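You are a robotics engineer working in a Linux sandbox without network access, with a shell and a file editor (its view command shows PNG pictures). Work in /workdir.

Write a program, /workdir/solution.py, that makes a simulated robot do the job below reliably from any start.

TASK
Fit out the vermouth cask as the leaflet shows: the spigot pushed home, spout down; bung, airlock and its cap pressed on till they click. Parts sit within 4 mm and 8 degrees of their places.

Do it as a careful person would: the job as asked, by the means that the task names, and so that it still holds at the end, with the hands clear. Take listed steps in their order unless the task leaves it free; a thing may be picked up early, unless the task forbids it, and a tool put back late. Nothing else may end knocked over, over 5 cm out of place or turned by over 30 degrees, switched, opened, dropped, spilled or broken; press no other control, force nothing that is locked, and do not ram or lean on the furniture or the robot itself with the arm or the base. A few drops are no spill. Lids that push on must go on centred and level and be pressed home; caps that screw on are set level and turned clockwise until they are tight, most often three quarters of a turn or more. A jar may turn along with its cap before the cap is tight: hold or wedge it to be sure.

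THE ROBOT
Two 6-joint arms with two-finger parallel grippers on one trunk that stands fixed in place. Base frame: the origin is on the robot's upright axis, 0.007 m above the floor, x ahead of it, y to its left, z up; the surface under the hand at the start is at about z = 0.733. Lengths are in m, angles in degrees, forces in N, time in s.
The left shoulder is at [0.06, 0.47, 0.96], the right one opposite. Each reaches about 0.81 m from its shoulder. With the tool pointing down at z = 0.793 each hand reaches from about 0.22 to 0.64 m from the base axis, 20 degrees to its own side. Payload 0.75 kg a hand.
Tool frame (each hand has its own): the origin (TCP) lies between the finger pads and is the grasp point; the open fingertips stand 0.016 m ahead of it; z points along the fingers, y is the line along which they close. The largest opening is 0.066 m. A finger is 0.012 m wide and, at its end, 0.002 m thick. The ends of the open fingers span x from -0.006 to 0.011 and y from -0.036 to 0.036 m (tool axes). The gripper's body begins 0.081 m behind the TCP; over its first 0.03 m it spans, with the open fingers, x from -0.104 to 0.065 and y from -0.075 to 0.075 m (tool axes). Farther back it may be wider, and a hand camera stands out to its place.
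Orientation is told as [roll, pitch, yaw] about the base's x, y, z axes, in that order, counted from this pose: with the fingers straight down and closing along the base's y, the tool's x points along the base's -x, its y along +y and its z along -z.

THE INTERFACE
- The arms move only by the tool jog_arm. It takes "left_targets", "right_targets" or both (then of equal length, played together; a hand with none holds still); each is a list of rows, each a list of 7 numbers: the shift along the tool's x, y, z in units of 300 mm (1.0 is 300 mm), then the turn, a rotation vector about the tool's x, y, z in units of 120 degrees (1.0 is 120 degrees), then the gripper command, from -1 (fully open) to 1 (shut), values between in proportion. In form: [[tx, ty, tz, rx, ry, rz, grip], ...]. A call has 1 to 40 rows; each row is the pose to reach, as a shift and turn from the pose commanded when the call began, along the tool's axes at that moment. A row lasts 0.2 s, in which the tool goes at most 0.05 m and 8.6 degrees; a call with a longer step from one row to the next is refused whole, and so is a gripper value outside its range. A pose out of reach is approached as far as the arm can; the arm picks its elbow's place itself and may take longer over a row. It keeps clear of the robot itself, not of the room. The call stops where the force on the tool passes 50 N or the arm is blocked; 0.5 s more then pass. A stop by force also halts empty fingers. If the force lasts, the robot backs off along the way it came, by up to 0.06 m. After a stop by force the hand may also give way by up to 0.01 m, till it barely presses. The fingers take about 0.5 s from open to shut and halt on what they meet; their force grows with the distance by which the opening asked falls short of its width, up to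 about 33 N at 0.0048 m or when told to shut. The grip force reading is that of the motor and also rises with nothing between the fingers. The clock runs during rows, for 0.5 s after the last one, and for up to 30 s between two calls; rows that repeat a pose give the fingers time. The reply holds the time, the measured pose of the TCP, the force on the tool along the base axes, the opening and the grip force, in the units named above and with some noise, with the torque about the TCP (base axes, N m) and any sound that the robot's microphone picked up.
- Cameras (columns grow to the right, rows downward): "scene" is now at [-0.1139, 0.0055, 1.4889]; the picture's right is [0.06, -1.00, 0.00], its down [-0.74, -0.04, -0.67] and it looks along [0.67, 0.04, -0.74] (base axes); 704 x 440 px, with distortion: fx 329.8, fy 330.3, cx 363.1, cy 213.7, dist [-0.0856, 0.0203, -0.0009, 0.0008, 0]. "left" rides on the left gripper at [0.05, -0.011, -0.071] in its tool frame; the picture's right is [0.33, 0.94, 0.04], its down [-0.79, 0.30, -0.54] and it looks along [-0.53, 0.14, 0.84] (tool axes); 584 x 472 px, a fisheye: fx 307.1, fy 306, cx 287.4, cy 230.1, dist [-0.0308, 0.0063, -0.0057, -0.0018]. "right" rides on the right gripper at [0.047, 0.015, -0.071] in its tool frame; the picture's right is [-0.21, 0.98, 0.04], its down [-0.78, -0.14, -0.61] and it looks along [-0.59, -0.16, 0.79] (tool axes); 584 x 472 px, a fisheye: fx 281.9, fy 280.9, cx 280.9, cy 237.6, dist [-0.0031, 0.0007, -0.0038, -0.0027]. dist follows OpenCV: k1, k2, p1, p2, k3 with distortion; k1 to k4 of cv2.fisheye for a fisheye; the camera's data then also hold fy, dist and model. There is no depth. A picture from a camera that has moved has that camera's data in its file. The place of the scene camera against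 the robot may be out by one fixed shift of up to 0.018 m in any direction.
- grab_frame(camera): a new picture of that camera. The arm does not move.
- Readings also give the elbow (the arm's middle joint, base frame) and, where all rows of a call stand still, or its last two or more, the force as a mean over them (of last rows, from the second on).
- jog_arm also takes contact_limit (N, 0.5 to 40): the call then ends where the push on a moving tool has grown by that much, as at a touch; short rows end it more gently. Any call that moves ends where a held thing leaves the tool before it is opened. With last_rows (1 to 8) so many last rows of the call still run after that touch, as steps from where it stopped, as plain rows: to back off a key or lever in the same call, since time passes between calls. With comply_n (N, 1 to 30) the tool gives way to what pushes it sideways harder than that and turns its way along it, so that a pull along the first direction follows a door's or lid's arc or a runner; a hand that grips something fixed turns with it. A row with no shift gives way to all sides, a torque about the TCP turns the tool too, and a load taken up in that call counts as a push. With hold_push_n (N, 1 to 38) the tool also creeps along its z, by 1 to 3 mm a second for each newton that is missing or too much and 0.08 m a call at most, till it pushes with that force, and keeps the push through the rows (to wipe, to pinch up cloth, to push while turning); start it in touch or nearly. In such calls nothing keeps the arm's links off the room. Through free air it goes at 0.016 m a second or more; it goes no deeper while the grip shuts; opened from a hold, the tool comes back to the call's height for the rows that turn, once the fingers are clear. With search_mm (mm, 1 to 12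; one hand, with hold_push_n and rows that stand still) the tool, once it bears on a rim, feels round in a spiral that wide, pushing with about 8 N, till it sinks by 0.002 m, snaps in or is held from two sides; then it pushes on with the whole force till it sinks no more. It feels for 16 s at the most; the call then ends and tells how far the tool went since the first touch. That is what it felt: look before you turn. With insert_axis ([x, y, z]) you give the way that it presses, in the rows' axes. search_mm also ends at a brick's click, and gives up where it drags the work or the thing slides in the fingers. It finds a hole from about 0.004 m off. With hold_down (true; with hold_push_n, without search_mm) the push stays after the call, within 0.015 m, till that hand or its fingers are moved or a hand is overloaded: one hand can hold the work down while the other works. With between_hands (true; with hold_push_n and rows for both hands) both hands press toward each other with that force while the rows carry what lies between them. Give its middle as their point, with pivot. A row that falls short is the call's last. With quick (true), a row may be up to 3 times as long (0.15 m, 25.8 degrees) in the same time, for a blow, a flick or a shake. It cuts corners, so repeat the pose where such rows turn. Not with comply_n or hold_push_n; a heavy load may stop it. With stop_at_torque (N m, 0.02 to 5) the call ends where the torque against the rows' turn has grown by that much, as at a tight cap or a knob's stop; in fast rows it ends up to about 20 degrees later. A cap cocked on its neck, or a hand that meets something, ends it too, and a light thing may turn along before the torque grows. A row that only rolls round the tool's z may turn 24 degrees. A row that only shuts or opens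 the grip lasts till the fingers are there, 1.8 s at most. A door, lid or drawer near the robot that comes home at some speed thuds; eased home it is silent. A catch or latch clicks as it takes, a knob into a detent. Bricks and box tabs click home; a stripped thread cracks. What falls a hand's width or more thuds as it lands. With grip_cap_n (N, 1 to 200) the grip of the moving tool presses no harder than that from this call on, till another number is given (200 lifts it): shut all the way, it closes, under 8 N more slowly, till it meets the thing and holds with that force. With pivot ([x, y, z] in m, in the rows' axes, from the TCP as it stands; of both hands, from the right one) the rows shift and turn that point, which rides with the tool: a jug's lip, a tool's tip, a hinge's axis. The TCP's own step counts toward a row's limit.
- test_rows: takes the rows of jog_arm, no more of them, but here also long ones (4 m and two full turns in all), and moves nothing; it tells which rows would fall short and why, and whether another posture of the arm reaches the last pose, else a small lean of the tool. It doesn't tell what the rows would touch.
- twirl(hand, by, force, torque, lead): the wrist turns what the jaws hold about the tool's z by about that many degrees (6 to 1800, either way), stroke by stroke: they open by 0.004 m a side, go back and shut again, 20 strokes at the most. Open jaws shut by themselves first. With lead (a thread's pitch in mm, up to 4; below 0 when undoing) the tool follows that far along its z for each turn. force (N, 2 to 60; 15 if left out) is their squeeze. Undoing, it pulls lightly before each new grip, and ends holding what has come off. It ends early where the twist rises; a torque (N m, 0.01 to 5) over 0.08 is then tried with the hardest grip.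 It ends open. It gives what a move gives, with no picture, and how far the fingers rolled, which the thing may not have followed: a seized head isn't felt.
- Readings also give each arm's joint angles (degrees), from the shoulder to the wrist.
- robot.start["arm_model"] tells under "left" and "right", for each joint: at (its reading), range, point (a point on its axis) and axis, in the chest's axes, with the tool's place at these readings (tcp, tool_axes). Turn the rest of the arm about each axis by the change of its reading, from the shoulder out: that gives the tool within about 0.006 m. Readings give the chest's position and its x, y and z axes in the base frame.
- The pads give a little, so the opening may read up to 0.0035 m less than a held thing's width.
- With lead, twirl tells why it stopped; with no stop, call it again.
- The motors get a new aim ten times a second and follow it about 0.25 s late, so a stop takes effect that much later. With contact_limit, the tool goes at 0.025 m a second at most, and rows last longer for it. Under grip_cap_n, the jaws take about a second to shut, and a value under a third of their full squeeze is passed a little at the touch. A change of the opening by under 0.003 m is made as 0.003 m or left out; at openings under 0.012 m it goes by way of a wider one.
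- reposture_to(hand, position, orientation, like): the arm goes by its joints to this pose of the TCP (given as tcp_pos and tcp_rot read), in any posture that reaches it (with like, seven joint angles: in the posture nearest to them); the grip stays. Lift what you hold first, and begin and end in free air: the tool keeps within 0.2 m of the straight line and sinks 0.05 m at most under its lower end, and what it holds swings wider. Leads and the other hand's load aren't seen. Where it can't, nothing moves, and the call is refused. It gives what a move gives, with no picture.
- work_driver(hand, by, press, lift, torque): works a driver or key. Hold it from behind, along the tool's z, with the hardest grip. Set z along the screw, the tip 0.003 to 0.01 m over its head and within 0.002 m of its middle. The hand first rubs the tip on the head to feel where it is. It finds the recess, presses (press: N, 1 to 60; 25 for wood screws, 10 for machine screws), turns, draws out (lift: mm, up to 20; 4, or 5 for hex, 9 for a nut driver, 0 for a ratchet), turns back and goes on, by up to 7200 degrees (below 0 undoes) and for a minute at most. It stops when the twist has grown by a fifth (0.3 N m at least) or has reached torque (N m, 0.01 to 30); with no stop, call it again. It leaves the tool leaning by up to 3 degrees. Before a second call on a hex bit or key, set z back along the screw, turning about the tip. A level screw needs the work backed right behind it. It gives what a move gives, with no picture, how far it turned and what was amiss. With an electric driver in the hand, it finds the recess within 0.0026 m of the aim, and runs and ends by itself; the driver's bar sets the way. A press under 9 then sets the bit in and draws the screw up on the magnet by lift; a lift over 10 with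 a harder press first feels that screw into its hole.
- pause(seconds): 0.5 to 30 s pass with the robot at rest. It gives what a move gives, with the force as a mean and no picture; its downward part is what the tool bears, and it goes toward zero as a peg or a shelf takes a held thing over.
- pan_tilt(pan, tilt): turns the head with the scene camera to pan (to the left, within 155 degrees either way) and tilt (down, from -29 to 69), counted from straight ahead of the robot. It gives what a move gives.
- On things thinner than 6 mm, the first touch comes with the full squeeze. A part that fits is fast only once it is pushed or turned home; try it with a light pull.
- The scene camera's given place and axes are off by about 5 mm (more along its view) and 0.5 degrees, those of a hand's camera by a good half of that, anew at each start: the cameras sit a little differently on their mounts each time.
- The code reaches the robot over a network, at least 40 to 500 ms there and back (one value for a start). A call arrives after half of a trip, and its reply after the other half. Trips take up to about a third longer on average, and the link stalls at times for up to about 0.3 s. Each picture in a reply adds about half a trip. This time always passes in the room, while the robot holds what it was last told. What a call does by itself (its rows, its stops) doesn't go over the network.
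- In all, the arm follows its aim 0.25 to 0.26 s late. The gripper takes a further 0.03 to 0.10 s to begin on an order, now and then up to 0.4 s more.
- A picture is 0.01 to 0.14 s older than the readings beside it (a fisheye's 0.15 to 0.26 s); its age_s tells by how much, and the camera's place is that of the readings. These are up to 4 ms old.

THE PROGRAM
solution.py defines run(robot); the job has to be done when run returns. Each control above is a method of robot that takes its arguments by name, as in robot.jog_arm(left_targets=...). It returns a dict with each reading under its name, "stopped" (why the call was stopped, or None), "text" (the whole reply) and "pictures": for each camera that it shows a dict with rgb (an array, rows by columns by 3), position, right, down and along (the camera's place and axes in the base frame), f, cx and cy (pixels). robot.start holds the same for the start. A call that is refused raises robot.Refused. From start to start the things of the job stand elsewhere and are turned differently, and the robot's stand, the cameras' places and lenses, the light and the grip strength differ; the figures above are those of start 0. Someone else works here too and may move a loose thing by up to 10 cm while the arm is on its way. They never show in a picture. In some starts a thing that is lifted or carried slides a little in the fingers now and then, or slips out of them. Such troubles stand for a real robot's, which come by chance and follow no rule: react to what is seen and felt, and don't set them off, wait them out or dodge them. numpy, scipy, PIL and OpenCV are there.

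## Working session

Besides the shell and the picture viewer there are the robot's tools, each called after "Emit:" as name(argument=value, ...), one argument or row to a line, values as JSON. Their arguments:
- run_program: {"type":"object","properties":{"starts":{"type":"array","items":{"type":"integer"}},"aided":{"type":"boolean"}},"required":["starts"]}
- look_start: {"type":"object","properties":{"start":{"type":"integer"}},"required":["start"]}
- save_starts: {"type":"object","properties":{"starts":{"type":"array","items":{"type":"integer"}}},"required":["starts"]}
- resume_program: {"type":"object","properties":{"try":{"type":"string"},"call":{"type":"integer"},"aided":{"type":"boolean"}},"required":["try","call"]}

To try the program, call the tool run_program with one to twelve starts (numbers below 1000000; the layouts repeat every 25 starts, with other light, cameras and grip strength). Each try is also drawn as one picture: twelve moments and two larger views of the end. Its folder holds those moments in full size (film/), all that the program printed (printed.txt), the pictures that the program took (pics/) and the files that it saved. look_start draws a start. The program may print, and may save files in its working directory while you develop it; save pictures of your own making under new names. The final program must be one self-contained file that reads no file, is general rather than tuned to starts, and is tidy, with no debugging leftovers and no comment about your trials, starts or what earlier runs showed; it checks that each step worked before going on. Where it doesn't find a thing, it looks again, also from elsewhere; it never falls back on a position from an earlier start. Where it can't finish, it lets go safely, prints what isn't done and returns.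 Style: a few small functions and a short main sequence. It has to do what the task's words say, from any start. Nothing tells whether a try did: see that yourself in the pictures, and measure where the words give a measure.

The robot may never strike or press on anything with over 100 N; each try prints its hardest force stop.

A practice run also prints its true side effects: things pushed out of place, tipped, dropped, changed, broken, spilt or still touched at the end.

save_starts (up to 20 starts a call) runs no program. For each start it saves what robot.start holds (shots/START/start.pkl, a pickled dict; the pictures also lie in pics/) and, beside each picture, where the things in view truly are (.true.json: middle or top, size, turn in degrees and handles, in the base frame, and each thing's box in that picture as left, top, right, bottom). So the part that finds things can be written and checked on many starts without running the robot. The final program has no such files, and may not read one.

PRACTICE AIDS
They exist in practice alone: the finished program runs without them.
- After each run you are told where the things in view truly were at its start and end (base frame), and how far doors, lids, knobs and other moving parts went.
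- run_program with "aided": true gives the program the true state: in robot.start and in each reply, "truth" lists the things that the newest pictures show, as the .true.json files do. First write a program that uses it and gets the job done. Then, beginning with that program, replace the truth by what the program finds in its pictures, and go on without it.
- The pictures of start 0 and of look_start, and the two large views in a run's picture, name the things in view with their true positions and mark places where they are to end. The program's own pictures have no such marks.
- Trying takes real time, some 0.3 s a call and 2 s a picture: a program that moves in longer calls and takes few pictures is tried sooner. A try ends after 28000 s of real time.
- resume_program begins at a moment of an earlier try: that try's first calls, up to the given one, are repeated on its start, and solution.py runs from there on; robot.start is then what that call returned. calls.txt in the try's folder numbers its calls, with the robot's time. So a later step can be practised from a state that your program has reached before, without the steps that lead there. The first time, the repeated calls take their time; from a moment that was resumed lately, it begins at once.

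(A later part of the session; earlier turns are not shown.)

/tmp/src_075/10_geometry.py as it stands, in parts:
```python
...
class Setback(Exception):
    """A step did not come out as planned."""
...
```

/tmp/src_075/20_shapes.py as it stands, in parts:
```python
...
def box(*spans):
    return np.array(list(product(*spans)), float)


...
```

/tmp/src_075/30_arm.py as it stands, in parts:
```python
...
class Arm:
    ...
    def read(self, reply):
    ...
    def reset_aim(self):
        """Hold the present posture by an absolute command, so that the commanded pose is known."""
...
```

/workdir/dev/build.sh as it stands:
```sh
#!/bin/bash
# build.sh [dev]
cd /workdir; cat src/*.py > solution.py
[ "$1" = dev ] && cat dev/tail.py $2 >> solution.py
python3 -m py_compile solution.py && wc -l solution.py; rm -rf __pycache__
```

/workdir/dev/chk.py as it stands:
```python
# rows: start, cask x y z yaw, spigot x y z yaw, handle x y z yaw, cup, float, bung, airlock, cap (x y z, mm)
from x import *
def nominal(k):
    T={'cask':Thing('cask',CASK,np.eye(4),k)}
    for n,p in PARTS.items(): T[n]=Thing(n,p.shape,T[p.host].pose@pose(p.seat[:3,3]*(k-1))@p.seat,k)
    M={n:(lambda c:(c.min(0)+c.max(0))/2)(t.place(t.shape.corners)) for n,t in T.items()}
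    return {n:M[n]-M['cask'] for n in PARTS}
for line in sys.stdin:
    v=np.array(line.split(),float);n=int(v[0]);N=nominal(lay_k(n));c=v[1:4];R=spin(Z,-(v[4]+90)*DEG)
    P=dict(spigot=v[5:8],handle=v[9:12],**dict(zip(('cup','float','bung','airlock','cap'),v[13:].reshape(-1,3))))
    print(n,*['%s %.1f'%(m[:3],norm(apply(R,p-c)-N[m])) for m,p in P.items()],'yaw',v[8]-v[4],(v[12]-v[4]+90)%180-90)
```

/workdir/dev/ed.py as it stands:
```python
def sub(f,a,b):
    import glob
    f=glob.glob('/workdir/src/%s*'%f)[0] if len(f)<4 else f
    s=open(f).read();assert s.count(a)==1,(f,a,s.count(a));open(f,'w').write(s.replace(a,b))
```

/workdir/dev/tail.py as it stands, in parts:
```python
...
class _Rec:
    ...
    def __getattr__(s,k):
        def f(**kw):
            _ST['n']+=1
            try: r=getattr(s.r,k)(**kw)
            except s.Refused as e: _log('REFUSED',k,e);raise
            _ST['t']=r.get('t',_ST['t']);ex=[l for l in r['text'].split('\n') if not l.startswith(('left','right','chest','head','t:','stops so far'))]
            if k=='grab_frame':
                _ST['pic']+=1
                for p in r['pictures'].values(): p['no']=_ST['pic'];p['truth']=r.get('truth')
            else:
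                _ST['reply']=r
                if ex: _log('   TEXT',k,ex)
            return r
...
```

```bash
cd /workdir/dev; cat > h2.py <<'E'
from ed import sub
sub('30','''                raise Setback(reply['stopped'])
''','''                raise Setback(reply['stopped'])
            if 'out of reach' in reply['text']:
                return self.reset_aim()
''')
sub('30','"""Send the arm through these aims, and let it come to rest."""','"""Send the arm through these aims, as far as it can reach them, and let it come to rest."""')
sub('60','FOREARM_BALLS = box([0], [0], range(0, 300, 30), [34])','FOREARM_BALLS = np.r_[box([0], [0], range(0, 270, 30), [34]), [(0, 0, 272, 40)]]')
E
python h2.py
python - <<'E'
p='/workdir/dev/tail.py';s=open(p).read()
s=s.replace("if not l.startswith(('left','right','chest','head','t:','stops so far'))]","if 'out of reach' in l or not l.startswith(('left','right','chest','head','t:','stops so far'))]")
open(p,'w').write(s)
E
(time python mock.py > /tmp/mock_after.txt 2>&1); diff <(sort -n /tmp/mock_before.txt | sed 's/ [0-9]*s$//') <(sort -n /tmp/mock_after.txt | sed 's/ [0-9]*s$//') | cut -c1-300
```

```text
3c3
<  2 | cup R1/10 >3 | spi L1/19 >1 L4/41 | han R1/20 >1 | bun L1/10 >1 | air R2/21 >3 | flo R2/50 >4 | cap L1/20 >2
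---
>  2 | cup R1/10 >3 | spi L1/19 >1 L4/41 | han R1/20 >1 | bun L1/10 >2 | air R2/21 >3 | flo R2/50 >4 | cap L1/20 >2
6c6
<  5 | cup L1/10 >2 | spi L1/9 >2 L4/48 | han R1/30 >1 | bun R1/40 >3 | air R3/31 >3 | flo L2/20 >4 | cap L2/40 >2
---
>  5 | cup L1/10 >2 | spi L1/9 >2 L4/48 | han R1/30 >1 | bun R1/40 >3 | air R3/31 >3 | flo L2/10 >3 | cap L2/40 >2
12,15c12,15
< 11 [want -30 left got -30 cost 0.4+0.4 tilt 0 h 182 x-1] | cas L0/0 | air L3/22 _2 [want 29 left got 29 cost 2.6+2.6 tilt 30 h 69 x-1] | cup L1/20 >1 | spi L3/17 >1 L4/52 L1/18 | han R1/20 >1 | bun R2/50 >5e46 | air L3/21 >3 | flo L2/20 >3 | cap R3/60 >6e51
< 12 | cup L1/10 >1 | spi L2/19 >2 L2/18 | han R0/0 >1 | bun R1/40 >2 | air R4/30 >3 | flo R2/40 >4 | cap R1/40 >3
< 13 [want -75 left got -75 cost 0.5+0.5 tilt 10 h 193 x1] | cas L1/10 | flo L2/30 _1 [want 74 left got 74 cost 2.8+2.8 tilt 30 h 73 x-1] | cup L1/10 >1 | spi L2/9 >2 L2/20 | han R3/50 >3 | bun L1/20 >1 | air R2/7 >6e51 | flo L2/20 >3 | cap L1/20 >2
< 14 | cup L1/10 >1 | spi L1/19 >2 L2/31 | han R2/19 _4 L6/48 >3 | bun R1/20 >2 | air R4/17 >4 | flo R2/40 >4 | cap R1/30 >2
---
> 11 [want -30 left got -30 cost 0.5+0.5 tilt 0 h 182 x-1] | cas L0/0 | air L3/22 _2 [want 29 left got 29 cost 2.6+2.6 tilt 30 h 69 x-1] | cup L1/10 >1 | spi L3/17 >1 L4/52 L1/18 | han R1/20 >1 | bun R2/50 >5e46 | air L3/21 >3 | flo L2/20 >3 | cap R3/60 >6e51
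> 12 | cup L1/10 >1 | spi L2/19 >2 L2/18 | han R1/0 >1 | bun R1/40 >2 | air R4/30 >3 | flo R2/40 >4 | cap R1/40 >3
> 13 [want -75 left got -75 cost 0.6+0.6 tilt 10 h 193 x1] | cas L1/10 | flo L2/30 _1 [want 74 left got 74 cost 2.9+2.8 tilt 30 h 73 x-1] | cup L1/10 >1 | spi L2/9 >2 L2/20 | han R3/50 >3 | bun L1/20 >1 | air R2/7 >6e51 | flo L2/20 >3 | cap L1/20 >2
> 14 | cup L1/10 >1 | spi L1/19 >2 L2/31 | han R2/29 _3 L6/46 >4 | bun R1/20 >2 | air R4/21 >4 | flo R2/40 >4 | cap R1/30 >2
17,18c17,18
< 17 | cup L1/10 >1 | spi L2/19 >1 R5/10 L1/25 | han R1/10 >1 | bun R1/40 >3e51 | air R3/8 >3 | flo R2/50 >4 | cap R2/50 >3e54
< 18 | cup L1/10 >1 | spi L2/17 >2 L2/36 | han R0/0 >1 | bun R1/30 >2 | air R3/50 >1 | flo R2/30 >4 | cap R1/40 >2
---
> 17 | cup L1/10 >1 | spi L2/19 >1 R5/10 L1/25 | han R1/10 >1 | bun R2/50 >2 | air R3/8 >4 | flo R2/50 >4 | cap R2/50 >3e54
> 18 | cup L1/10 >1 | spi L2/17 >2 L2/36 | han R1/0 >1 | bun R1/30 >2 | air R3/50 >1 | flo R2/30 >4 | cap R1/40 >2
22,24c22,24
< 22 | cup R1/30 >2 | spi L2/19 >2 | han R2/30 >3 | bun R1/10 _1 L2/40 >2 | air R2/7 >4 | flo L2/30 >3 | cap L1/40 >2
< 23 [want -30 left got -30 cost 1.2+1.0 tilt 20 h 177 x1] | cas L1/20 | air R5/31 _3 [want 29 left got 29 cost 2.6+2.6 tilt 30 h 67 x-1] | cup R1/20 >2 | spi L2/19 >1 L4/61 | han R1/20 >2 | bun R3/50 >3 | air R2/21 >3 | flo R2/50 >4 | cap L1/40 >2
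< 24 | spi L5/21 _2 | cup L1/10 >2 | spi L1/19 >2 L2/36 | han R1/30 >2 | bun R4/30 >5e47 | air R3/31 >3 | flo R2/40 >4 | cap R1/40 >3
---
> 22 | cup R1/30 >2 | spi L2/19 >2 | han R2/30 >3 | bun R3/58 >8e43 | air R2/7 >4 | flo L2/30 >3 | cap L1/40 >2
> 23 | air R6/30 _3 | cup R1/20 >2 | spi L2/19 >1 L4/61 | han R1/20 >2 | bun R3/50 >3 | air R2/21 >3 | flo R2/50 >4 | cap L1/40 >2
> 24 | spi L5/29 _3 | cup L1/10 >2 | spi L2/19 >2 L2/36 | han R1/30 >2 | bun R4/30 >5e47 | air R3/31 >3 | flo R2/40 >4 | cap R1/40 >3
real	5m13.079s
user	9m47.068s
sys	0m6.242s
```

```bash
cd /workdir/dev; rm -rf /tmp/src_076; cp -r ../src /tmp/src_076; ./build.sh dev
```

```text
1664 solution.py
```

Emit:
run_program(
  starts=[1039,1064,1047,1048,1049,1036,1038,1033,1044,1046,1028,1031],
  aided=false,
)

```text
start 1039: the program ran to its end; ended at 830 s after 384 calls; force stops 0; side effects: none; picture: runs/076_start1039/film.png
truly, at the start (base frame, m): vermouth cask middle [0.347, 0.046, 0.837], turned 180.0 degrees; wooden spigot middle [0.377, 0.35, 0.756], turned 162.0 degrees; spigot handle middle [0.32, -0.237, 0.763], turned 3.0 degrees; copper drip cup middle [0.273, 0.309, 0.756], turned 9.0 degrees; airlock float middle [0.613, -0.064, 0.768], turned -93.0 degrees; bored bung middle [0.203, -0.276, 0.756], turned -91.0 degrees; airlock body middle [0.498, -0.016, 0.762], turned -50.0 degrees; airlock cap middle [0.295, -0.307, 0.756], turned -60.0 degrees; fittings block middle [0.419, -0.267, 0.782], turned -151.0 degrees; tap rest middle [0.486, 0.225, 0.763], turned -90.0 degrees
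truly, at the end (base frame, m): vermouth cask middle [0.347, 0.046, 0.837], turned 180.0 degrees; wooden spigot middle [0.348, 0.112, 0.811], turned 180.0 degrees; spigot handle middle [0.348, 0.146, 0.832], turned -179.0 degrees; copper drip cup middle [0.347, 0.146, 0.768], turned 168.0 degrees; airlock float middle [0.346, 0.003, 0.98], turned -80.0 degrees; bored bung middle [0.347, 0.002, 0.933], turned 108.0 degrees; airlock body middle [0.347, 0.002, 0.961], turned -7.0 degrees; airlock cap middle [0.347, 0.002, 0.999], turned 36.0 degrees; fittings block middle [0.419, -0.267, 0.782], turned -151.0 degrees; tap rest middle [0.486, 0.225, 0.763], turned -90.0 degrees
Looking again, because the airlock is not where it should be
All parts are fitted.
cupL > spiL > spiL hanR _ hanL > bunR > airR ! airL > floR > capR > hanL | fitted 7 | real 1886 cpu 292

start 1064: the program ran to its end; ended at 707 s after 349 calls; force stops 0; side effects: none; picture: runs/076_start1064/film.png
truly, at the start (base frame, m): vermouth cask middle [0.347, 0.046, 0.837], turned 180.0 degrees; wooden spigot middle [0.375, 0.349, 0.756], turned 163.0 degrees; spigot handle middle [0.32, -0.237, 0.763], turned 3.0 degrees; copper drip cup middle [0.273, 0.309, 0.756], turned 9.0 degrees; airlock float middle [0.613, -0.064, 0.768], turned -93.0 degrees; bored bung middle [0.203, -0.276, 0.756], turned -91.0 degrees; airlock body middle [0.498, -0.016, 0.762], turned -50.0 degrees; airlock cap middle [0.295, -0.307, 0.756], turned -60.0 degrees; fittings block middle [0.419, -0.267, 0.782], turned -151.0 degrees; tap rest middle [0.486, 0.225, 0.763], turned -90.0 degrees
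truly, at the end (base frame, m): vermouth cask middle [0.348, 0.044, 0.837], turned 179.0 degrees; wooden spigot middle [0.349, 0.11, 0.811], turned 179.0 degrees; spigot handle middle [0.349, 0.144, 0.832], turned 179.0 degrees; copper drip cup middle [0.349, 0.144, 0.768], turned 161.0 degrees; airlock float middle [0.347, 0.001, 0.98], turned -83.0 degrees; bored bung middle [0.347, 0.0, 0.933], turned 104.0 degrees; airlock body middle [0.347, 0.0, 0.961], turned -163.0 degrees; airlock cap middle [0.347, 0.0, 0.999], turned 42.0 degrees; fittings block middle [0.419, -0.267, 0.782], turned -151.0 degrees; tap rest middle [0.486, 0.225, 0.763], turned -90.0 degrees
All parts are fitted.
cupL > spiL > spiL hanR _ hanL > bunR > bunL airR > floR > capR > hanL | fitted 7 | real 1715 cpu 225

start 1047: the program ran to its end; ended at 727 s after 340 calls; force stops 0; side effects: none; picture: runs/076_start1047/film.png
truly, at the start (base frame, m): vermouth cask middle [0.481, 0.104, 0.845], turned -87.0 degrees; wooden spigot middle [0.638, 0.425, 0.757], turned -77.0 degrees; spigot handle middle [0.467, -0.001, 0.766], turned -129.0 degrees; copper drip cup middle [0.439, -0.087, 0.759], turned 122.0 degrees; airlock float middle [0.358, -0.025, 0.772], turned -179.0 degrees; bored bung middle [0.507, -0.27, 0.759], turned -176.0 degrees; airlock body middle [0.358, -0.098, 0.765], turned -100.0 degrees; airlock cap middle [0.384, 0.32, 0.759], turned 96.0 degrees; fittings block middle [0.558, -0.126, 0.757], turned -79.0 degrees
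truly, at the end (base frame, m): vermouth cask middle [0.482, 0.103, 0.845], turned -87.0 degrees; wooden spigot middle [0.412, 0.1, 0.817], turned -87.0 degrees; spigot handle middle [0.375, 0.097, 0.84], turned -84.0 degrees; copper drip cup middle [0.377, 0.097, 0.771], turned 64.0 degrees; airlock float middle [0.528, 0.106, 0.997], turned 162.0 degrees; bored bung middle [0.529, 0.106, 0.947], turned -171.0 degrees; airlock body middle [0.529, 0.106, 0.977], turned -125.0 degrees; airlock cap middle [0.529, 0.106, 1.017], turned 136.0 degrees
All parts are fitted.
cupR > spiL > spiL hanR > bunR > airR > floL > capL > hanL | fitted 6 | real 1785 cpu 224

start 1048: the program ran to its end; ended at 961 s after 404 calls; force stops 0; side effects: none; picture: runs/076_start1048/film.png
truly, at the start (base frame, m): vermouth cask middle [0.462, 0.053, 0.838], turned -91.0 degrees; wooden spigot middle [0.565, 0.176, 0.756], turned 177.0 degrees; spigot handle middle [0.448, -0.117, 0.763], turned 94.0 degrees; copper drip cup middle [0.503, -0.073, 0.757], turned -63.0 degrees; airlock float middle [0.374, -0.32, 0.768], turned 31.0 degrees; bored bung middle [0.389, -0.173, 0.756], turned -1.0 degrees; airlock body middle [0.637, -0.082, 0.762], turned 133.0 degrees; airlock cap middle [0.33, 0.171, 0.756], turned 48.0 degrees; fittings block middle [0.526, -0.218, 0.754], turned -84.0 degrees
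truly, at the end (base frame, m): vermouth cask middle [0.461, 0.051, 0.838], turned -91.0 degrees; wooden spigot middle [0.395, 0.053, 0.811], turned -91.0 degrees; spigot handle middle [0.361, 0.054, 0.833], turned 90.0 degrees; copper drip cup middle [0.361, 0.053, 0.768], turned -111.0 degrees; airlock float middle [0.505, 0.051, 0.981], turned -5.0 degrees; bored bung middle [0.505, 0.05, 0.933], turned 90.0 degrees; airlock body middle [0.505, 0.05, 0.962], turned 146.0 degrees; airlock cap middle [0.505, 0.05, 0.999], turned 108.0 degrees; tap rest middle [0.523, 0.294, 0.763], turned -81.0 degrees
Looking again, because the airlock is not where it should be
All parts are fitted.
casL airR ! casL cupR > spiL > spiL hanR > bunR > airR > floR > capL > hanL | fitted 7 | real 2035 cpu 315

start 1049: the program ran to its end; ended at 594 s after 302 calls; force stops 1, the hardest at 50 N; side effects: none; picture: runs/076_start1049/film.png
truly, at the start (base frame, m): vermouth cask middle [0.409, 0.057, 0.838], turned -102.0 degrees; wooden spigot middle [0.383, 0.148, 0.757], turned 166.0 degrees; spigot handle middle [0.316, -0.124, 0.764], turned -13.0 degrees; copper drip cup middle [0.518, 0.236, 0.758], turned 57.0 degrees; airlock float middle [0.37, -0.1, 0.769], turned 75.0 degrees; bored bung middle [0.457, -0.062, 0.757], turned -99.0 degrees; airlock body middle [0.298, -0.28, 0.763], turned -72.0 degrees; airlock cap middle [0.407, -0.305, 0.757], turned -156.0 degrees; fittings block middle [0.428, -0.181, 0.783], turned -96.0 degrees; tap rest middle [0.422, 0.32, 0.765], turned -45.0 degrees
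truly, at the end (base frame, m): vermouth cask middle [0.41, 0.053, 0.838], turned -101.0 degrees; wooden spigot middle [0.346, 0.065, 0.812], turned -101.0 degrees; spigot handle middle [0.312, 0.072, 0.833], turned -100.0 degrees; copper drip cup middle [0.313, 0.071, 0.769], turned 64.0 degrees; airlock float middle [0.453, 0.045, 0.979], turned 128.0 degrees; bored bung middle [0.453, 0.045, 0.932], turned -115.0 degrees; airlock body middle [0.453, 0.045, 0.961], turned -110.0 degrees; airlock cap middle [0.453, 0.045, 0.998], turned -171.0 degrees; tap rest middle [0.422, 0.32, 0.765], turned -45.0 degrees; fittings block middle [0.428, -0.181, 0.783], turned -96.0 degrees
All parts are fitted.
spiL _ cupL > spiL > hanR > bunR > ! airR > floR > capR > hanL | fitted 7 | real 1672 cpu 217

start 1036: the program ran to its end; ended at 1018 s after 445 calls; force stops 1, the hardest at 60 N; side effects: none; picture: runs/076_start1036/film.png
truly, at the start (base frame, m): vermouth cask middle [0.394, 0.13, 0.833], turned -70.0 degrees; wooden spigot middle [0.408, 0.277, 0.75], turned -149.0 degrees; spigot handle middle [0.474, -0.044, 0.757], turned 176.0 degrees; copper drip cup middle [0.237, 0.408, 0.75], turned 155.0 degrees; airlock float middle [0.363, -0.056, 0.762], turned 43.0 degrees; bored bung middle [0.61, -0.171, 0.75], turned 125.0 degrees; airlock cap middle [0.407, -0.211, 0.75], turned -89.0 degrees; fittings block middle [0.586, -0.045, 0.748], turned -71.0 degrees; tap rest middle [0.311, 0.349, 0.757], turned -99.0 degrees; leaflet middle [0.524, 0.431, 0.873], turned -58.0 degrees
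truly, at the end (base frame, m): vermouth cask middle [0.399, 0.123, 0.833], turned -70.0 degrees; wooden spigot middle [0.336, 0.1, 0.806], turned -70.0 degrees; spigot handle middle [0.302, 0.087, 0.829], turned 110.0 degrees; copper drip cup middle [0.302, 0.088, 0.762], turned -10.0 degrees; airlock float middle [0.442, 0.138, 0.98], turned 60.0 degrees; bored bung middle [0.441, 0.139, 0.932], turned 121.0 degrees; airlock body middle [0.441, 0.139, 0.961], turned 111.0 degrees; airlock cap middle [0.441, 0.139, 1.0], turned -106.0 degrees; tap rest middle [0.311, 0.349, 0.757], turned -99.0 degrees; leaflet middle [0.524, 0.431, 0.873], turned -58.0 degrees
Looking again, because stopped in row 9 (left hand): the force on the tool passed its limit at 60 N (the readings are from after the stop); the commanded pose is now the measured one
All parts are fitted.
casL airL _ casL ! casL cupL > spiL > spiL spiL hanR > bunR > airL > floL > capR > hanL | fitted 7 | real 1992 cpu 294

start 1038: the program ran to its end; ended at 758 s after 359 calls; force stops 0; side effects: none; picture: runs/076_start1038/film.png
truly, at the start (base frame, m): vermouth cask middle [0.426, 0.184, 0.838], turned -95.0 degrees; wooden spigot middle [0.491, 0.35, 0.75], turned 77.0 degrees; spigot handle middle [0.559, -0.174, 0.757], turned 12.0 degrees; copper drip cup middle [0.25, 0.43, 0.75], turned -131.0 degrees; airlock float middle [0.614, 0.116, 0.763], turned -139.0 degrees; bored bung middle [0.441, 0.012, 0.75], turned -49.0 degrees; airlock body middle [0.452, -0.067, 0.756], turned 125.0 degrees; airlock cap middle [0.33, 0.02, 0.75], turned 37.0 degrees; fittings block middle [0.559, -0.051, 0.748], turned -78.0 degrees
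truly, at the end (base frame, m): vermouth cask middle [0.424, 0.185, 0.838], turned -95.0 degrees; wooden spigot middle [0.353, 0.191, 0.81], turned -95.0 degrees; spigot handle middle [0.315, 0.195, 0.833], turned 85.0 degrees; copper drip cup middle [0.316, 0.194, 0.763], turned 67.0 degrees; airlock float middle [0.471, 0.18, 0.994], turned -110.0 degrees; bored bung middle [0.471, 0.181, 0.942], turned -110.0 degrees; airlock body middle [0.471, 0.181, 0.973], turned -117.0 degrees; airlock cap middle [0.471, 0.181, 1.014], turned 10.0 degrees; tap rest middle [0.444, 0.432, 0.758], turned -85.0 degrees
All parts are fitted.
casL floL _ casL cupL > spiL > spiL hanR > bunL > airR > floL > capL > hanL | fitted 7 | real 1773 cpu 226

start 1033: the program ran to its end; ended at 822 s after 361 calls; force stops 0; side effects: none; picture: runs/076_start1033/film.png
truly, at the start (base frame, m): vermouth cask middle [0.405, 0.203, 0.84], turned -91.0 degrees; wooden spigot middle [0.511, 0.495, 0.749], turned -42.0 degrees; spigot handle middle [0.289, -0.095, 0.756], turned -59.0 degrees; copper drip cup middle [0.325, 0.411, 0.749], turned -138.0 degrees; airlock float middle [0.371, 0.069, 0.762], turned -144.0 degrees; bored bung middle [0.431, -0.207, 0.749], turned 3.0 degrees; airlock body middle [0.593, 0.025, 0.755], turned 49.0 degrees; airlock cap middle [0.366, -0.214, 0.749], turned -87.0 degrees; tap rest middle [0.418, 0.379, 0.757], turned -136.0 degrees; leaflet middle [0.687, 0.3, 0.866], turned -85.0 degrees; fittings block middle [0.497, -0.112, 0.747], turned -45.0 degrees
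truly, at the end (base frame, m): vermouth cask middle [0.405, 0.203, 0.84], turned -91.0 degrees; wooden spigot middle [0.331, 0.204, 0.811], turned -91.0 degrees; spigot handle middle [0.292, 0.205, 0.835], turned -90.0 degrees; copper drip cup middle [0.292, 0.206, 0.762], turned 112.0 degrees; airlock float middle [0.455, 0.201, 1.001], turned 148.0 degrees; bored bung middle [0.454, 0.202, 0.948], turned -1.0 degrees; airlock body middle [0.454, 0.202, 0.98], turned -174.0 degrees; airlock cap middle [0.454, 0.202, 1.022], turned -161.0 degrees; tap rest middle [0.418, 0.379, 0.757], turned -136.0 degrees
All parts are fitted.
cupL > spiL > spiL hanL > bunR _ ! bunL > airR _ airL > floL > capR _ capL > hanL | fitted 7 | real 1864 cpu 286

start 1044: the program ran to its end; ended at 836 s after 344 calls; force stops 0; side effects: none; picture: runs/076_start1044/film.png
truly, at the start (base frame, m): vermouth cask middle [0.35, 0.024, 0.833], turned -82.0 degrees; wooden spigot middle [0.453, 0.137, 0.748], turned -155.0 degrees; spigot handle middle [0.284, -0.142, 0.755], turned 63.0 degrees; copper drip cup middle [0.25, 0.198, 0.749], turned -85.0 degrees; airlock float middle [0.348, -0.085, 0.761], turned -145.0 degrees; bored bung middle [0.33, -0.191, 0.748], turned -179.0 degrees; airlock body middle [0.315, -0.255, 0.754], turned -157.0 degrees; airlock cap middle [0.464, -0.306, 0.748], turned -95.0 degrees; tap rest middle [0.375, 0.274, 0.756], turned -133.0 degrees; fittings block middle [0.476, -0.166, 0.746], turned -101.0 degrees; leaflet middle [0.602, 0.309, 0.877], turned -80.0 degrees
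truly, at the end (base frame, m): vermouth cask middle [0.349, 0.023, 0.833], turned -82.0 degrees; wooden spigot middle [0.281, 0.014, 0.806], turned -82.0 degrees; spigot handle middle [0.246, 0.009, 0.828], turned -82.0 degrees; copper drip cup middle [0.246, 0.009, 0.761], turned 86.0 degrees; airlock float middle [0.395, 0.029, 0.981], turned 161.0 degrees; bored bung middle [0.394, 0.029, 0.932], turned -96.0 degrees; airlock body middle [0.394, 0.029, 0.962], turned -111.0 degrees; airlock cap middle [0.394, 0.029, 1.001], turned -129.0 degrees; tap rest middle [0.375, 0.274, 0.756], turned -133.0 degrees; leaflet middle [0.602, 0.309, 0.877], turned -80.0 degrees
All parts are fitted.
cupL > spiL _ spiL > spiL hanR > hanL bunR > airR > floR > capR > hanL | fitted 7 | real 1905 cpu 252

start 1046: the program ran to its end; ended at 766 s after 343 calls; force stops 0; side effects: none; picture: runs/076_start1046/film.png
truly, at the start (base frame, m): vermouth cask middle [0.347, 0.179, 0.841], turned -88.0 degrees; wooden spigot middle [0.37, 0.521, 0.763], turned 78.0 degrees; spigot handle middle [0.573, -0.202, 0.762], turned -164.0 degrees; copper drip cup middle [0.458, 0.318, 0.755], turned 137.0 degrees; airlock float middle [0.376, -0.187, 0.768], turned 104.0 degrees; bored bung middle [0.33, 0.044, 0.755], turned -56.0 degrees; airlock body middle [0.255, -0.14, 0.761], turned -38.0 degrees; airlock cap middle [0.594, 0.071, 0.755], turned -128.0 degrees; tap rest middle [0.365, 0.353, 0.763], turned -79.0 degrees; fittings block middle [0.481, -0.045, 0.782], turned -110.0 degrees; leaflet middle [0.628, 0.376, 0.885], turned -81.0 degrees
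truly, at the end (base frame, m): vermouth cask middle [0.348, 0.178, 0.841], turned -88.0 degrees; wooden spigot middle [0.278, 0.175, 0.813], turned -88.0 degrees; spigot handle middle [0.242, 0.174, 0.836], turned -89.0 degrees; copper drip cup middle [0.242, 0.175, 0.767], turned -75.0 degrees; airlock float middle [0.393, 0.178, 0.992], turned 75.0 degrees; bored bung middle [0.394, 0.179, 0.942], turned -101.0 degrees; airlock body middle [0.394, 0.179, 0.972], turned -143.0 degrees; airlock cap middle [0.394, 0.179, 1.012], turned 87.0 degrees; tap rest middle [0.365, 0.353, 0.763], turned -79.0 degrees; leaflet middle [0.628, 0.376, 0.885], turned -81.0 degrees
All parts are fitted.
capL _ cupL > cupL spiL > spiL spiL hanR > bunL > airR > floL > capL > hanL | fitted 7 | real 1825 cpu 252

start 1028: the program ran to its end; ended at 653 s after 329 calls; force stops 0; side effects: none; picture: runs/076_start1028/film.png
truly, at the start (base frame, m): vermouth cask middle [0.459, 0.181, 0.828], turned -109.0 degrees; wooden spigot middle [0.426, 0.373, 0.746], turned 51.0 degrees; spigot handle middle [0.256, -0.026, 0.753], turned 122.0 degrees; copper drip cup middle [0.605, 0.344, 0.746], turned -3.0 degrees; airlock float middle [0.366, 0.026, 0.758], turned 120.0 degrees; bored bung middle [0.447, -0.264, 0.746], turned 168.0 degrees; airlock body middle [0.48, 0.03, 0.752], turned 131.0 degrees; airlock cap middle [0.347, -0.155, 0.746], turned 153.0 degrees; fittings block middle [0.496, -0.154, 0.744], turned -65.0 degrees; tap rest middle [0.525, 0.323, 0.753], turned -100.0 degrees
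truly, at the end (base frame, m): vermouth cask middle [0.46, 0.179, 0.828], turned -109.0 degrees; wooden spigot middle [0.398, 0.2, 0.801], turned -109.0 degrees; spigot handle middle [0.365, 0.211, 0.823], turned 70.0 degrees; copper drip cup middle [0.365, 0.212, 0.758], turned -6.0 degrees; airlock float middle [0.503, 0.164, 0.971], turned 129.0 degrees; bored bung middle [0.502, 0.165, 0.924], turned -6.0 degrees; airlock body middle [0.502, 0.165, 0.952], turned -160.0 degrees; airlock cap middle [0.502, 0.165, 0.99], turned 167.0 degrees; tap rest middle [0.525, 0.323, 0.753], turned -100.0 degrees
All parts are fitted.
cupL > spiL > spiL hanL > hanL bunR _ bunL > airR > floL > capL > hanL | fitted 7 | real 1640 cpu 231

start 1031: the program ran to its end; ended at 576 s after 284 calls; force stops 0; side effects: none; picture: runs/076_start1031/film.png
truly, at the start (base frame, m): vermouth cask middle [0.379, 0.101, 0.836], turned -87.0 degrees; wooden spigot middle [0.452, 0.381, 0.746], turned 76.0 degrees; spigot handle middle [0.271, -0.229, 0.754], turned 108.0 degrees; copper drip cup middle [0.327, -0.047, 0.746], turned 138.0 degrees; airlock float middle [0.569, -0.174, 0.759], turned -72.0 degrees; bored bung middle [0.535, -0.108, 0.746], turned -137.0 degrees; airlock body middle [0.427, -0.255, 0.757], turned -132.0 degrees; airlock cap middle [0.315, 0.241, 0.746], turned 0.0 degrees; fittings block middle [0.441, -0.144, 0.744], turned -85.0 degrees
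truly, at the end (base frame, m): vermouth cask middle [0.379, 0.101, 0.836], turned -87.0 degrees; wooden spigot middle [0.307, 0.098, 0.807], turned -87.0 degrees; spigot handle middle [0.268, 0.096, 0.831], turned -86.0 degrees; copper drip cup middle [0.269, 0.096, 0.759], turned 157.0 degrees; airlock float middle [0.428, 0.103, 0.993], turned -77.0 degrees; bored bung middle [0.427, 0.104, 0.941], turned -87.0 degrees; airlock body middle [0.427, 0.104, 0.973], turned -81.0 degrees; airlock cap middle [0.427, 0.104, 1.014], turned 47.0 degrees; tap rest middle [0.366, 0.382, 0.754], turned -69.0 degrees
All parts are fitted.
cupL > spiL > spiL hanR > bunR > airR > floR > capL > hanL | fitted 7 | real 1592 cpu 215
```

```bash
cd /workdir/dev; cat > e076.txt <<'E'
1039 347 46 837 180 348 112 811 180 348 146 832 181 347 146 768 346 3 980 347 2 933 347 2 961 347 2 999
1064 348 44 837 179 349 110 811 179 349 144 832 179 349 144 768 347 1 980 347 0 933 347 0 961 347 0 999
1047 482 103 845 -87 412 100 817 -87 375 97 840 -84 377 97 771 528 106 997 529 106 947 529 106 977 529 106 1017
1048 461 51 838 -91 395 53 811 -91 361 54 833 90 361 53 768 505 51 981 505 50 933 505 50 962 505 50 999
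1049 410 53 838 -101 346 65 812 -101 312 72 833 -100 313 71 769 453 45 979 453 45 932 453 45 961 453 45 998
1036 399 123 833 -70 336 100 806 -70 302 87 829 110 302 88 762 442 138 980 441 139 932 441 139 961 441 139 1000
1038 424 185 838 -95 353 191 810 -95 315 195 833 85 316 194 763 471 180 994 471 181 942 471 181 973 471 181 1014
1033 405 203 840 -91 331 204 811 -91 292 205 835 -90 292 206 762 455 201 1001 454 202 948 454 202 980 454 202 1022
1044 349 23 833 -82 281 14 806 -82 246 9 828 -82 246 9 761 395 29 981 394 29 932 394 29 962 394 29 1001
1046 348 178 841 -88 278 175 813 -88 242 174 836 -89 242 175 767 393 178 992 394 179 942 394 179 972 394 179 1012
1028 460 179 828 -109 398 200 801 -109 365 211 823 70 365 212 758 503 164 971 502 165 924 502 165 952 502 165 990
1031 379 101 836 -87 307 98 807 -87 268 96 831 -86 269 96 759 428 103 993 427 104 941 427 104 973 427 104 1014
E
python chk.py < e076.txt; cd ../runs; grep -H "out of reach\|SETBACK\|REFUSED" 076_*/log.txt | cut -c1-260
```

```text
1039 spi 1.7 han 3.7 cup 0.9 flo 2.3 bun 0.9 air 0.8 cap 1.9 yaw 0.0 1.0
1064 spi 1.4 han 3.6 cup 1.2 flo 2.0 bun 1.0 air 0.8 cap 1.9 yaw 0.0 0.0
1047 spi 2.0 han 3.6 cup 0.7 flo 1.9 bun 1.0 air 1.1 cap 1.7 yaw 0.0 3.0
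1048 spi 2.5 han 3.7 cup 0.8 flo 1.6 bun 0.5 air 0.4 cap 0.4 yaw 0.0 1.0
1049 spi 1.8 han 3.7 cup 1.0 flo 1.1 bun 0.5 air 0.9 cap 1.3 yaw 0.0 1.0
1036 spi 2.1 han 2.7 cup 1.1 flo 1.7 bun 1.2 air 1.2 cap 2.1 yaw 0.0 0.0
1038 spi 1.6 han 3.6 cup 0.8 flo 2.6 bun 0.8 air 1.0 cap 1.8 yaw 0.0 0.0
1033 spi 1.5 han 3.4 cup 1.8 flo 2.5 bun 1.1 air 1.3 cap 1.8 yaw 0.0 1.0
1044 spi 1.6 han 3.5 cup 0.8 flo 1.2 bun 0.5 air 0.7 cap 1.2 yaw 0.0 0.0
1046 spi 2.0 han 3.5 cup 1.6 flo 2.7 bun 0.8 air 1.0 cap 1.8 yaw 0.0 -1.0
1028 spi 2.6 han 3.6 cup 0.9 flo 1.7 bun 0.5 air 0.5 cap 0.9 yaw 0.0 -1.0
1031 spi 2.3 han 3.6 cup 1.0 flo 1.3 bun 0.6 air 1.0 cap 1.2 yaw 0.0 1.0
076_start1033/log.txt:[169 378s] SETBACK the bung is not where it should be ['fit_parts', 'carry', 'set_down', 'watch'] [26.5, 24.6]
076_start1036/log.txt:[103 254s] SETBACK stopped in row 9 (left hand): the force on the tool passed its limit at 60 N (the readings are from after the stop); the commanded pose is now the measured one ['travel', 'move', 'follow', 'play'] [45.6, 66.0]
076_start1039/log.txt:[220 482s] SETBACK the airlock is not where it should be ['fit_parts', 'carry', 'visit', 'watch'] [25.7, 51.8]
076_start1048/log.txt:[85 244s] SETBACK the airlock is not where it should be ['bring_out', 'carry', 'visit', 'watch'] [53.2, 52.0]
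076_start1049/log.txt:[205 417s] SETBACK stopped in row 3 (right hand): the force on the tool passed its limit at 50 N (the readings are from after the stop); the commanded pose is now the measured one ['push_home', 'press', 'push', 'play'] [33.4, 30.2]
```

```bash
cd /workdir/runs; sed -n 1,60p 076_start1036/log.txt | cut -c1-220
```

```text
[61 127s] survey#0
[61 127s]   cask [0.81] [-0.  -0.   0.1 -0.   0.  -0. ]
[61 127s] STOCK#1 cask [392. 127. 833.] z1.00; leaflet [505. 416. 874.] z1.00; table [500.   0. 712.] z1.00; block [583. -49. 748.] z-1.00; rest [310. 346. 757.] z1.00; cup [236. 406. 749.] z1.00; spigot [407. 274. 750.]
[61 127s] VISIT#2 cask left cost 0.5 tilt 0 h 188 w 37.6 at [434. 142. 737.] q [-45.  29.  73.   0.  78.  26.]
[68 170s]   cask [0.79] [ 0.3  0.4 -0.1  0.   0.1 -0.2]
[68 170s]   watch#3 cask table [0.79, 0.78] [ 0.5  0.4 -0.1  0.  -0.  -0.2]
[71 175s]   settle 2 [-0.5 -0.1  0.3 -0.   0.1  0.2] F [ 14.  -12.7  -0.7]
[72 177s]   width 37.2
[74 181s]   push 2 F [ 8.5  4.7 -1.6] [406.9 133.9 737.3] w 37.2
[79 188s]   cask [0.78] [-0.8 -1.7 -0.2 -0.4  0.2  0.3]
[79 188s] VISIT#4 airlock left cost 4.5 tilt 21 h 51 w 37.4 at [596. 187. 756.] q [-30.  61.  43.  -1.  56.  23.]
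[83 214s]   cask [0.0] [ 0.  0.  0. -0. -0. -0.]
[83 214s]   watch#5 airlock table [0.5, 0.5] [ 0.6  0.6 -0.8  1.2 -2.7 -0. ]
[86 220s]   settle 2 [ 0.8  0.5  0.6  0.1  0.1 -0. ] F [-25.2  15.1   4.3]
[87 221s]   width 36.0
[88 223s] SET_DOWN#6 airlock left cost 2.4 tilt 21 h 51 w 37.4 at [362. 323. 756.] q [-31.  22. 119.  30.  46. -98.]
[92 233s]   watch#7 airlock hand [0.44, 0.44] [-0.6  0.7  0.1  0.   0.  -0. ]
[93 236s]   settle 1 [ 0.8  0.9  0.7 -0.2  0.1 -0.2] F [ 3.  -1.4  6.1]
[98 243s]   watch#8 airlock table [0.51, 0.5] [-1.5 -0.8  0.  -0.  -0.1 -0.2]
[98 243s] VISIT#9 cask left cost 2.6 tilt 30 h 73 w 26.0 at [405. 131. 737.] q [ -66.   32.   98.   38.   54. -109.]
[102 253s]    TEXT jog_arm ['stopped in row 9 (left hand): the force on the tool passed its limit at 60 N (the readings are from after the stop); the commanded pose is now the measured one']
[103 254s] SETBACK stopped in row 9 (left hand): the force on the tool passed its limit at 60 N (the readings are from after the stop); the commanded pose is now the measured one ['travel', 'move', 'follow', 'play'] [45.
[166 385s] survey#10
[166 385s]   cask [0.79] [-0.1 -0.1 -0.3 -0.   0.  -0. ]
[166 385s] STOCK#11 cask [273.  80. 833.] z1.00; missing []
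[166 385s] VISIT#12 cask left cost 3.8 tilt 30 h 102 w 26.0 at [315.  95. 737.] q [ -66.   29.   96.   36.   58. -105.]
[173 430s]   cask [0.72] [-0.6 -0.2 -0.5  0.   0.  -0.5]
[173 430s]   watch#13 cask table [0.74, 0.72] [-0.4 -0.1 -0.6  0.  -0.  -0.2]
[179 447s]   push 2 F [-15.    6.9   0. ] [428.2 132.2 739.4] w 41.8
[180 449s]   push 4 F [-13.5   3.9   0.5] [436.6 139.4 741.3] w 42.2
[185 455s]   cask [0.72] [ 1.2 -2.7 -0.2 -0.   0.  -0.1]
[185 455s] VISIT#14 cup left cost 1.0 tilt 10 h 18 w 50.2 at [236. 406. 735.] q [-16.   4. 148.  -7.  38. -24.]
[190 466s]   cask [0.0] [0. 0. 0. 0. 0. 0.]
[190 466s]   watch#15 cup table [0.81, 0.84] [-0.3 -1.2  1.8  0.   0.2  0.1]
[193 471s]   settle 2 [ 0.   0.7 -1.1  0.1 -0.1  0.2] F [4.3 0.7 7.5]
[194 473s]   width 48.4
[195 474s] INSERT#16 cup left cost 1.2 tilt 10 h 18 w 50.2 at [299.  87. 749.] q [-64.  35.  92.  12.  55.  75.]
[199 485s]   cask [0.57] [ 1.4 -0.9  0.2  0.  -0.1  0. ]
[199 485s]   watch#17 cup hand [0.7, 0.72] [ 0.3  1.2 -0.3  0.1 -0.4  0. ] misfit [-0.8 -2.4 19.1 -0.4  0.2 -0.2]
[201 487s]   cask [0.56] [-0.5 -0.7 -0.   0.  -0.  -0.3]
[201 487s]   watch#18 cup hand [0.72, 0.72] [ 0.1 -0.3 -0.6  0.1 -0.1 -0.1] misfit [ 0.3 -0.2 12.  -0.1  0.1  0.3]
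[203 491s]   settle 2 [ 0.7 -0.2  0.7  0.2  0.1 -0.3] F [-6.1 14.8  2.8]
[205 493s]   cask [0.63] [-0.2 -0.3 -0.   0.  -0.   0. ]
[205 493s]   watch#19 cup hand [0.73, 0.73] [-0.   0.2  0.3  0.2  0.1  0. ] misfit [ 0.6 -0.1  1.   0.1  0.2  0.1]
[207 497s]   settle 1 [ 0.1 -1.1  1.4  0.1  0.   0.1] F [ 2.9 -3.7 -8.9]
[211 502s]   cask [0.65] [-0.1  0.2  0.  -0.   0.  -0. ]
[211 502s]   watch#20 cup seat [0.84, 0.85, 0.85] [ 0.2 -0.3  0.3 -0.  -0.2  0.1] misfit [-0.7  0.6 -0.   0.1 -0.1 -0. ]
[211 502s] VISIT#21 spigot left cost 2.6 tilt 18 h 57 w 18.7 at [370. 243. 749.] q [-22.  25. 112. 154. -39. -30.]
[217 521s]   cask [0.68] [-0.3  1.6  0.   0.   0.1  0.3]
[217 521s]   watch#22 spigot table [0.68, 0.67] [-0.7  0.4  0.5  0.2  0.2  0.1]
[219 525s]   settle 1 [-0.3 -1.1  0.8  0.2  0.1 -0.3] F [-9.7  5.2  6.5]
[220 526s]   width 17.0
[221 528s] INSERT#23 spigot left cost 1.2 tilt 18 h 57 w 18.7 at [377. 113. 815.] q [-66.  40.  78.  12.  77. -87.]
[226 545s]   cask [0.64] [ 0.5  1.1  0.  -0.   0.1  0.2]
[226 545s]   watch#24 spigot hand [0.68, 0.68] [ 0.6  0.5 -0.2 -0.4 -0.1  0.2] misfit [ 1.  -0.1 43.6  0.1 -0.  90. ]
[228 548s]   cask [0.66] [ 0.1  0.6  0.  -0.   0.   0.1]
[228 548s]   watch#25 spigot hand [0.69, 0.69] [-0.  -0.1 -0.  -0.   0.   0. ] misfit [ 0.1 -1.1 32.3 -0.1 -0.1 90. ]
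[229 550s]   settle 1 [-0.3 -0.8  0.2  0.1 -0.2  0. ] F [ 1.6 -5.6  0.2]
[231 552s]   cask [0.7] [-0.3 -0.6 -0.   0.  -0.1  0.1]
[231 552s]   watch#26 spigot hand [0.67, 0.67] [-0.4 -0.3  0.1 -0.1  0.  -0. ] misfit [-0.2  0.1 17.8  0.1  0.  90. ]
```

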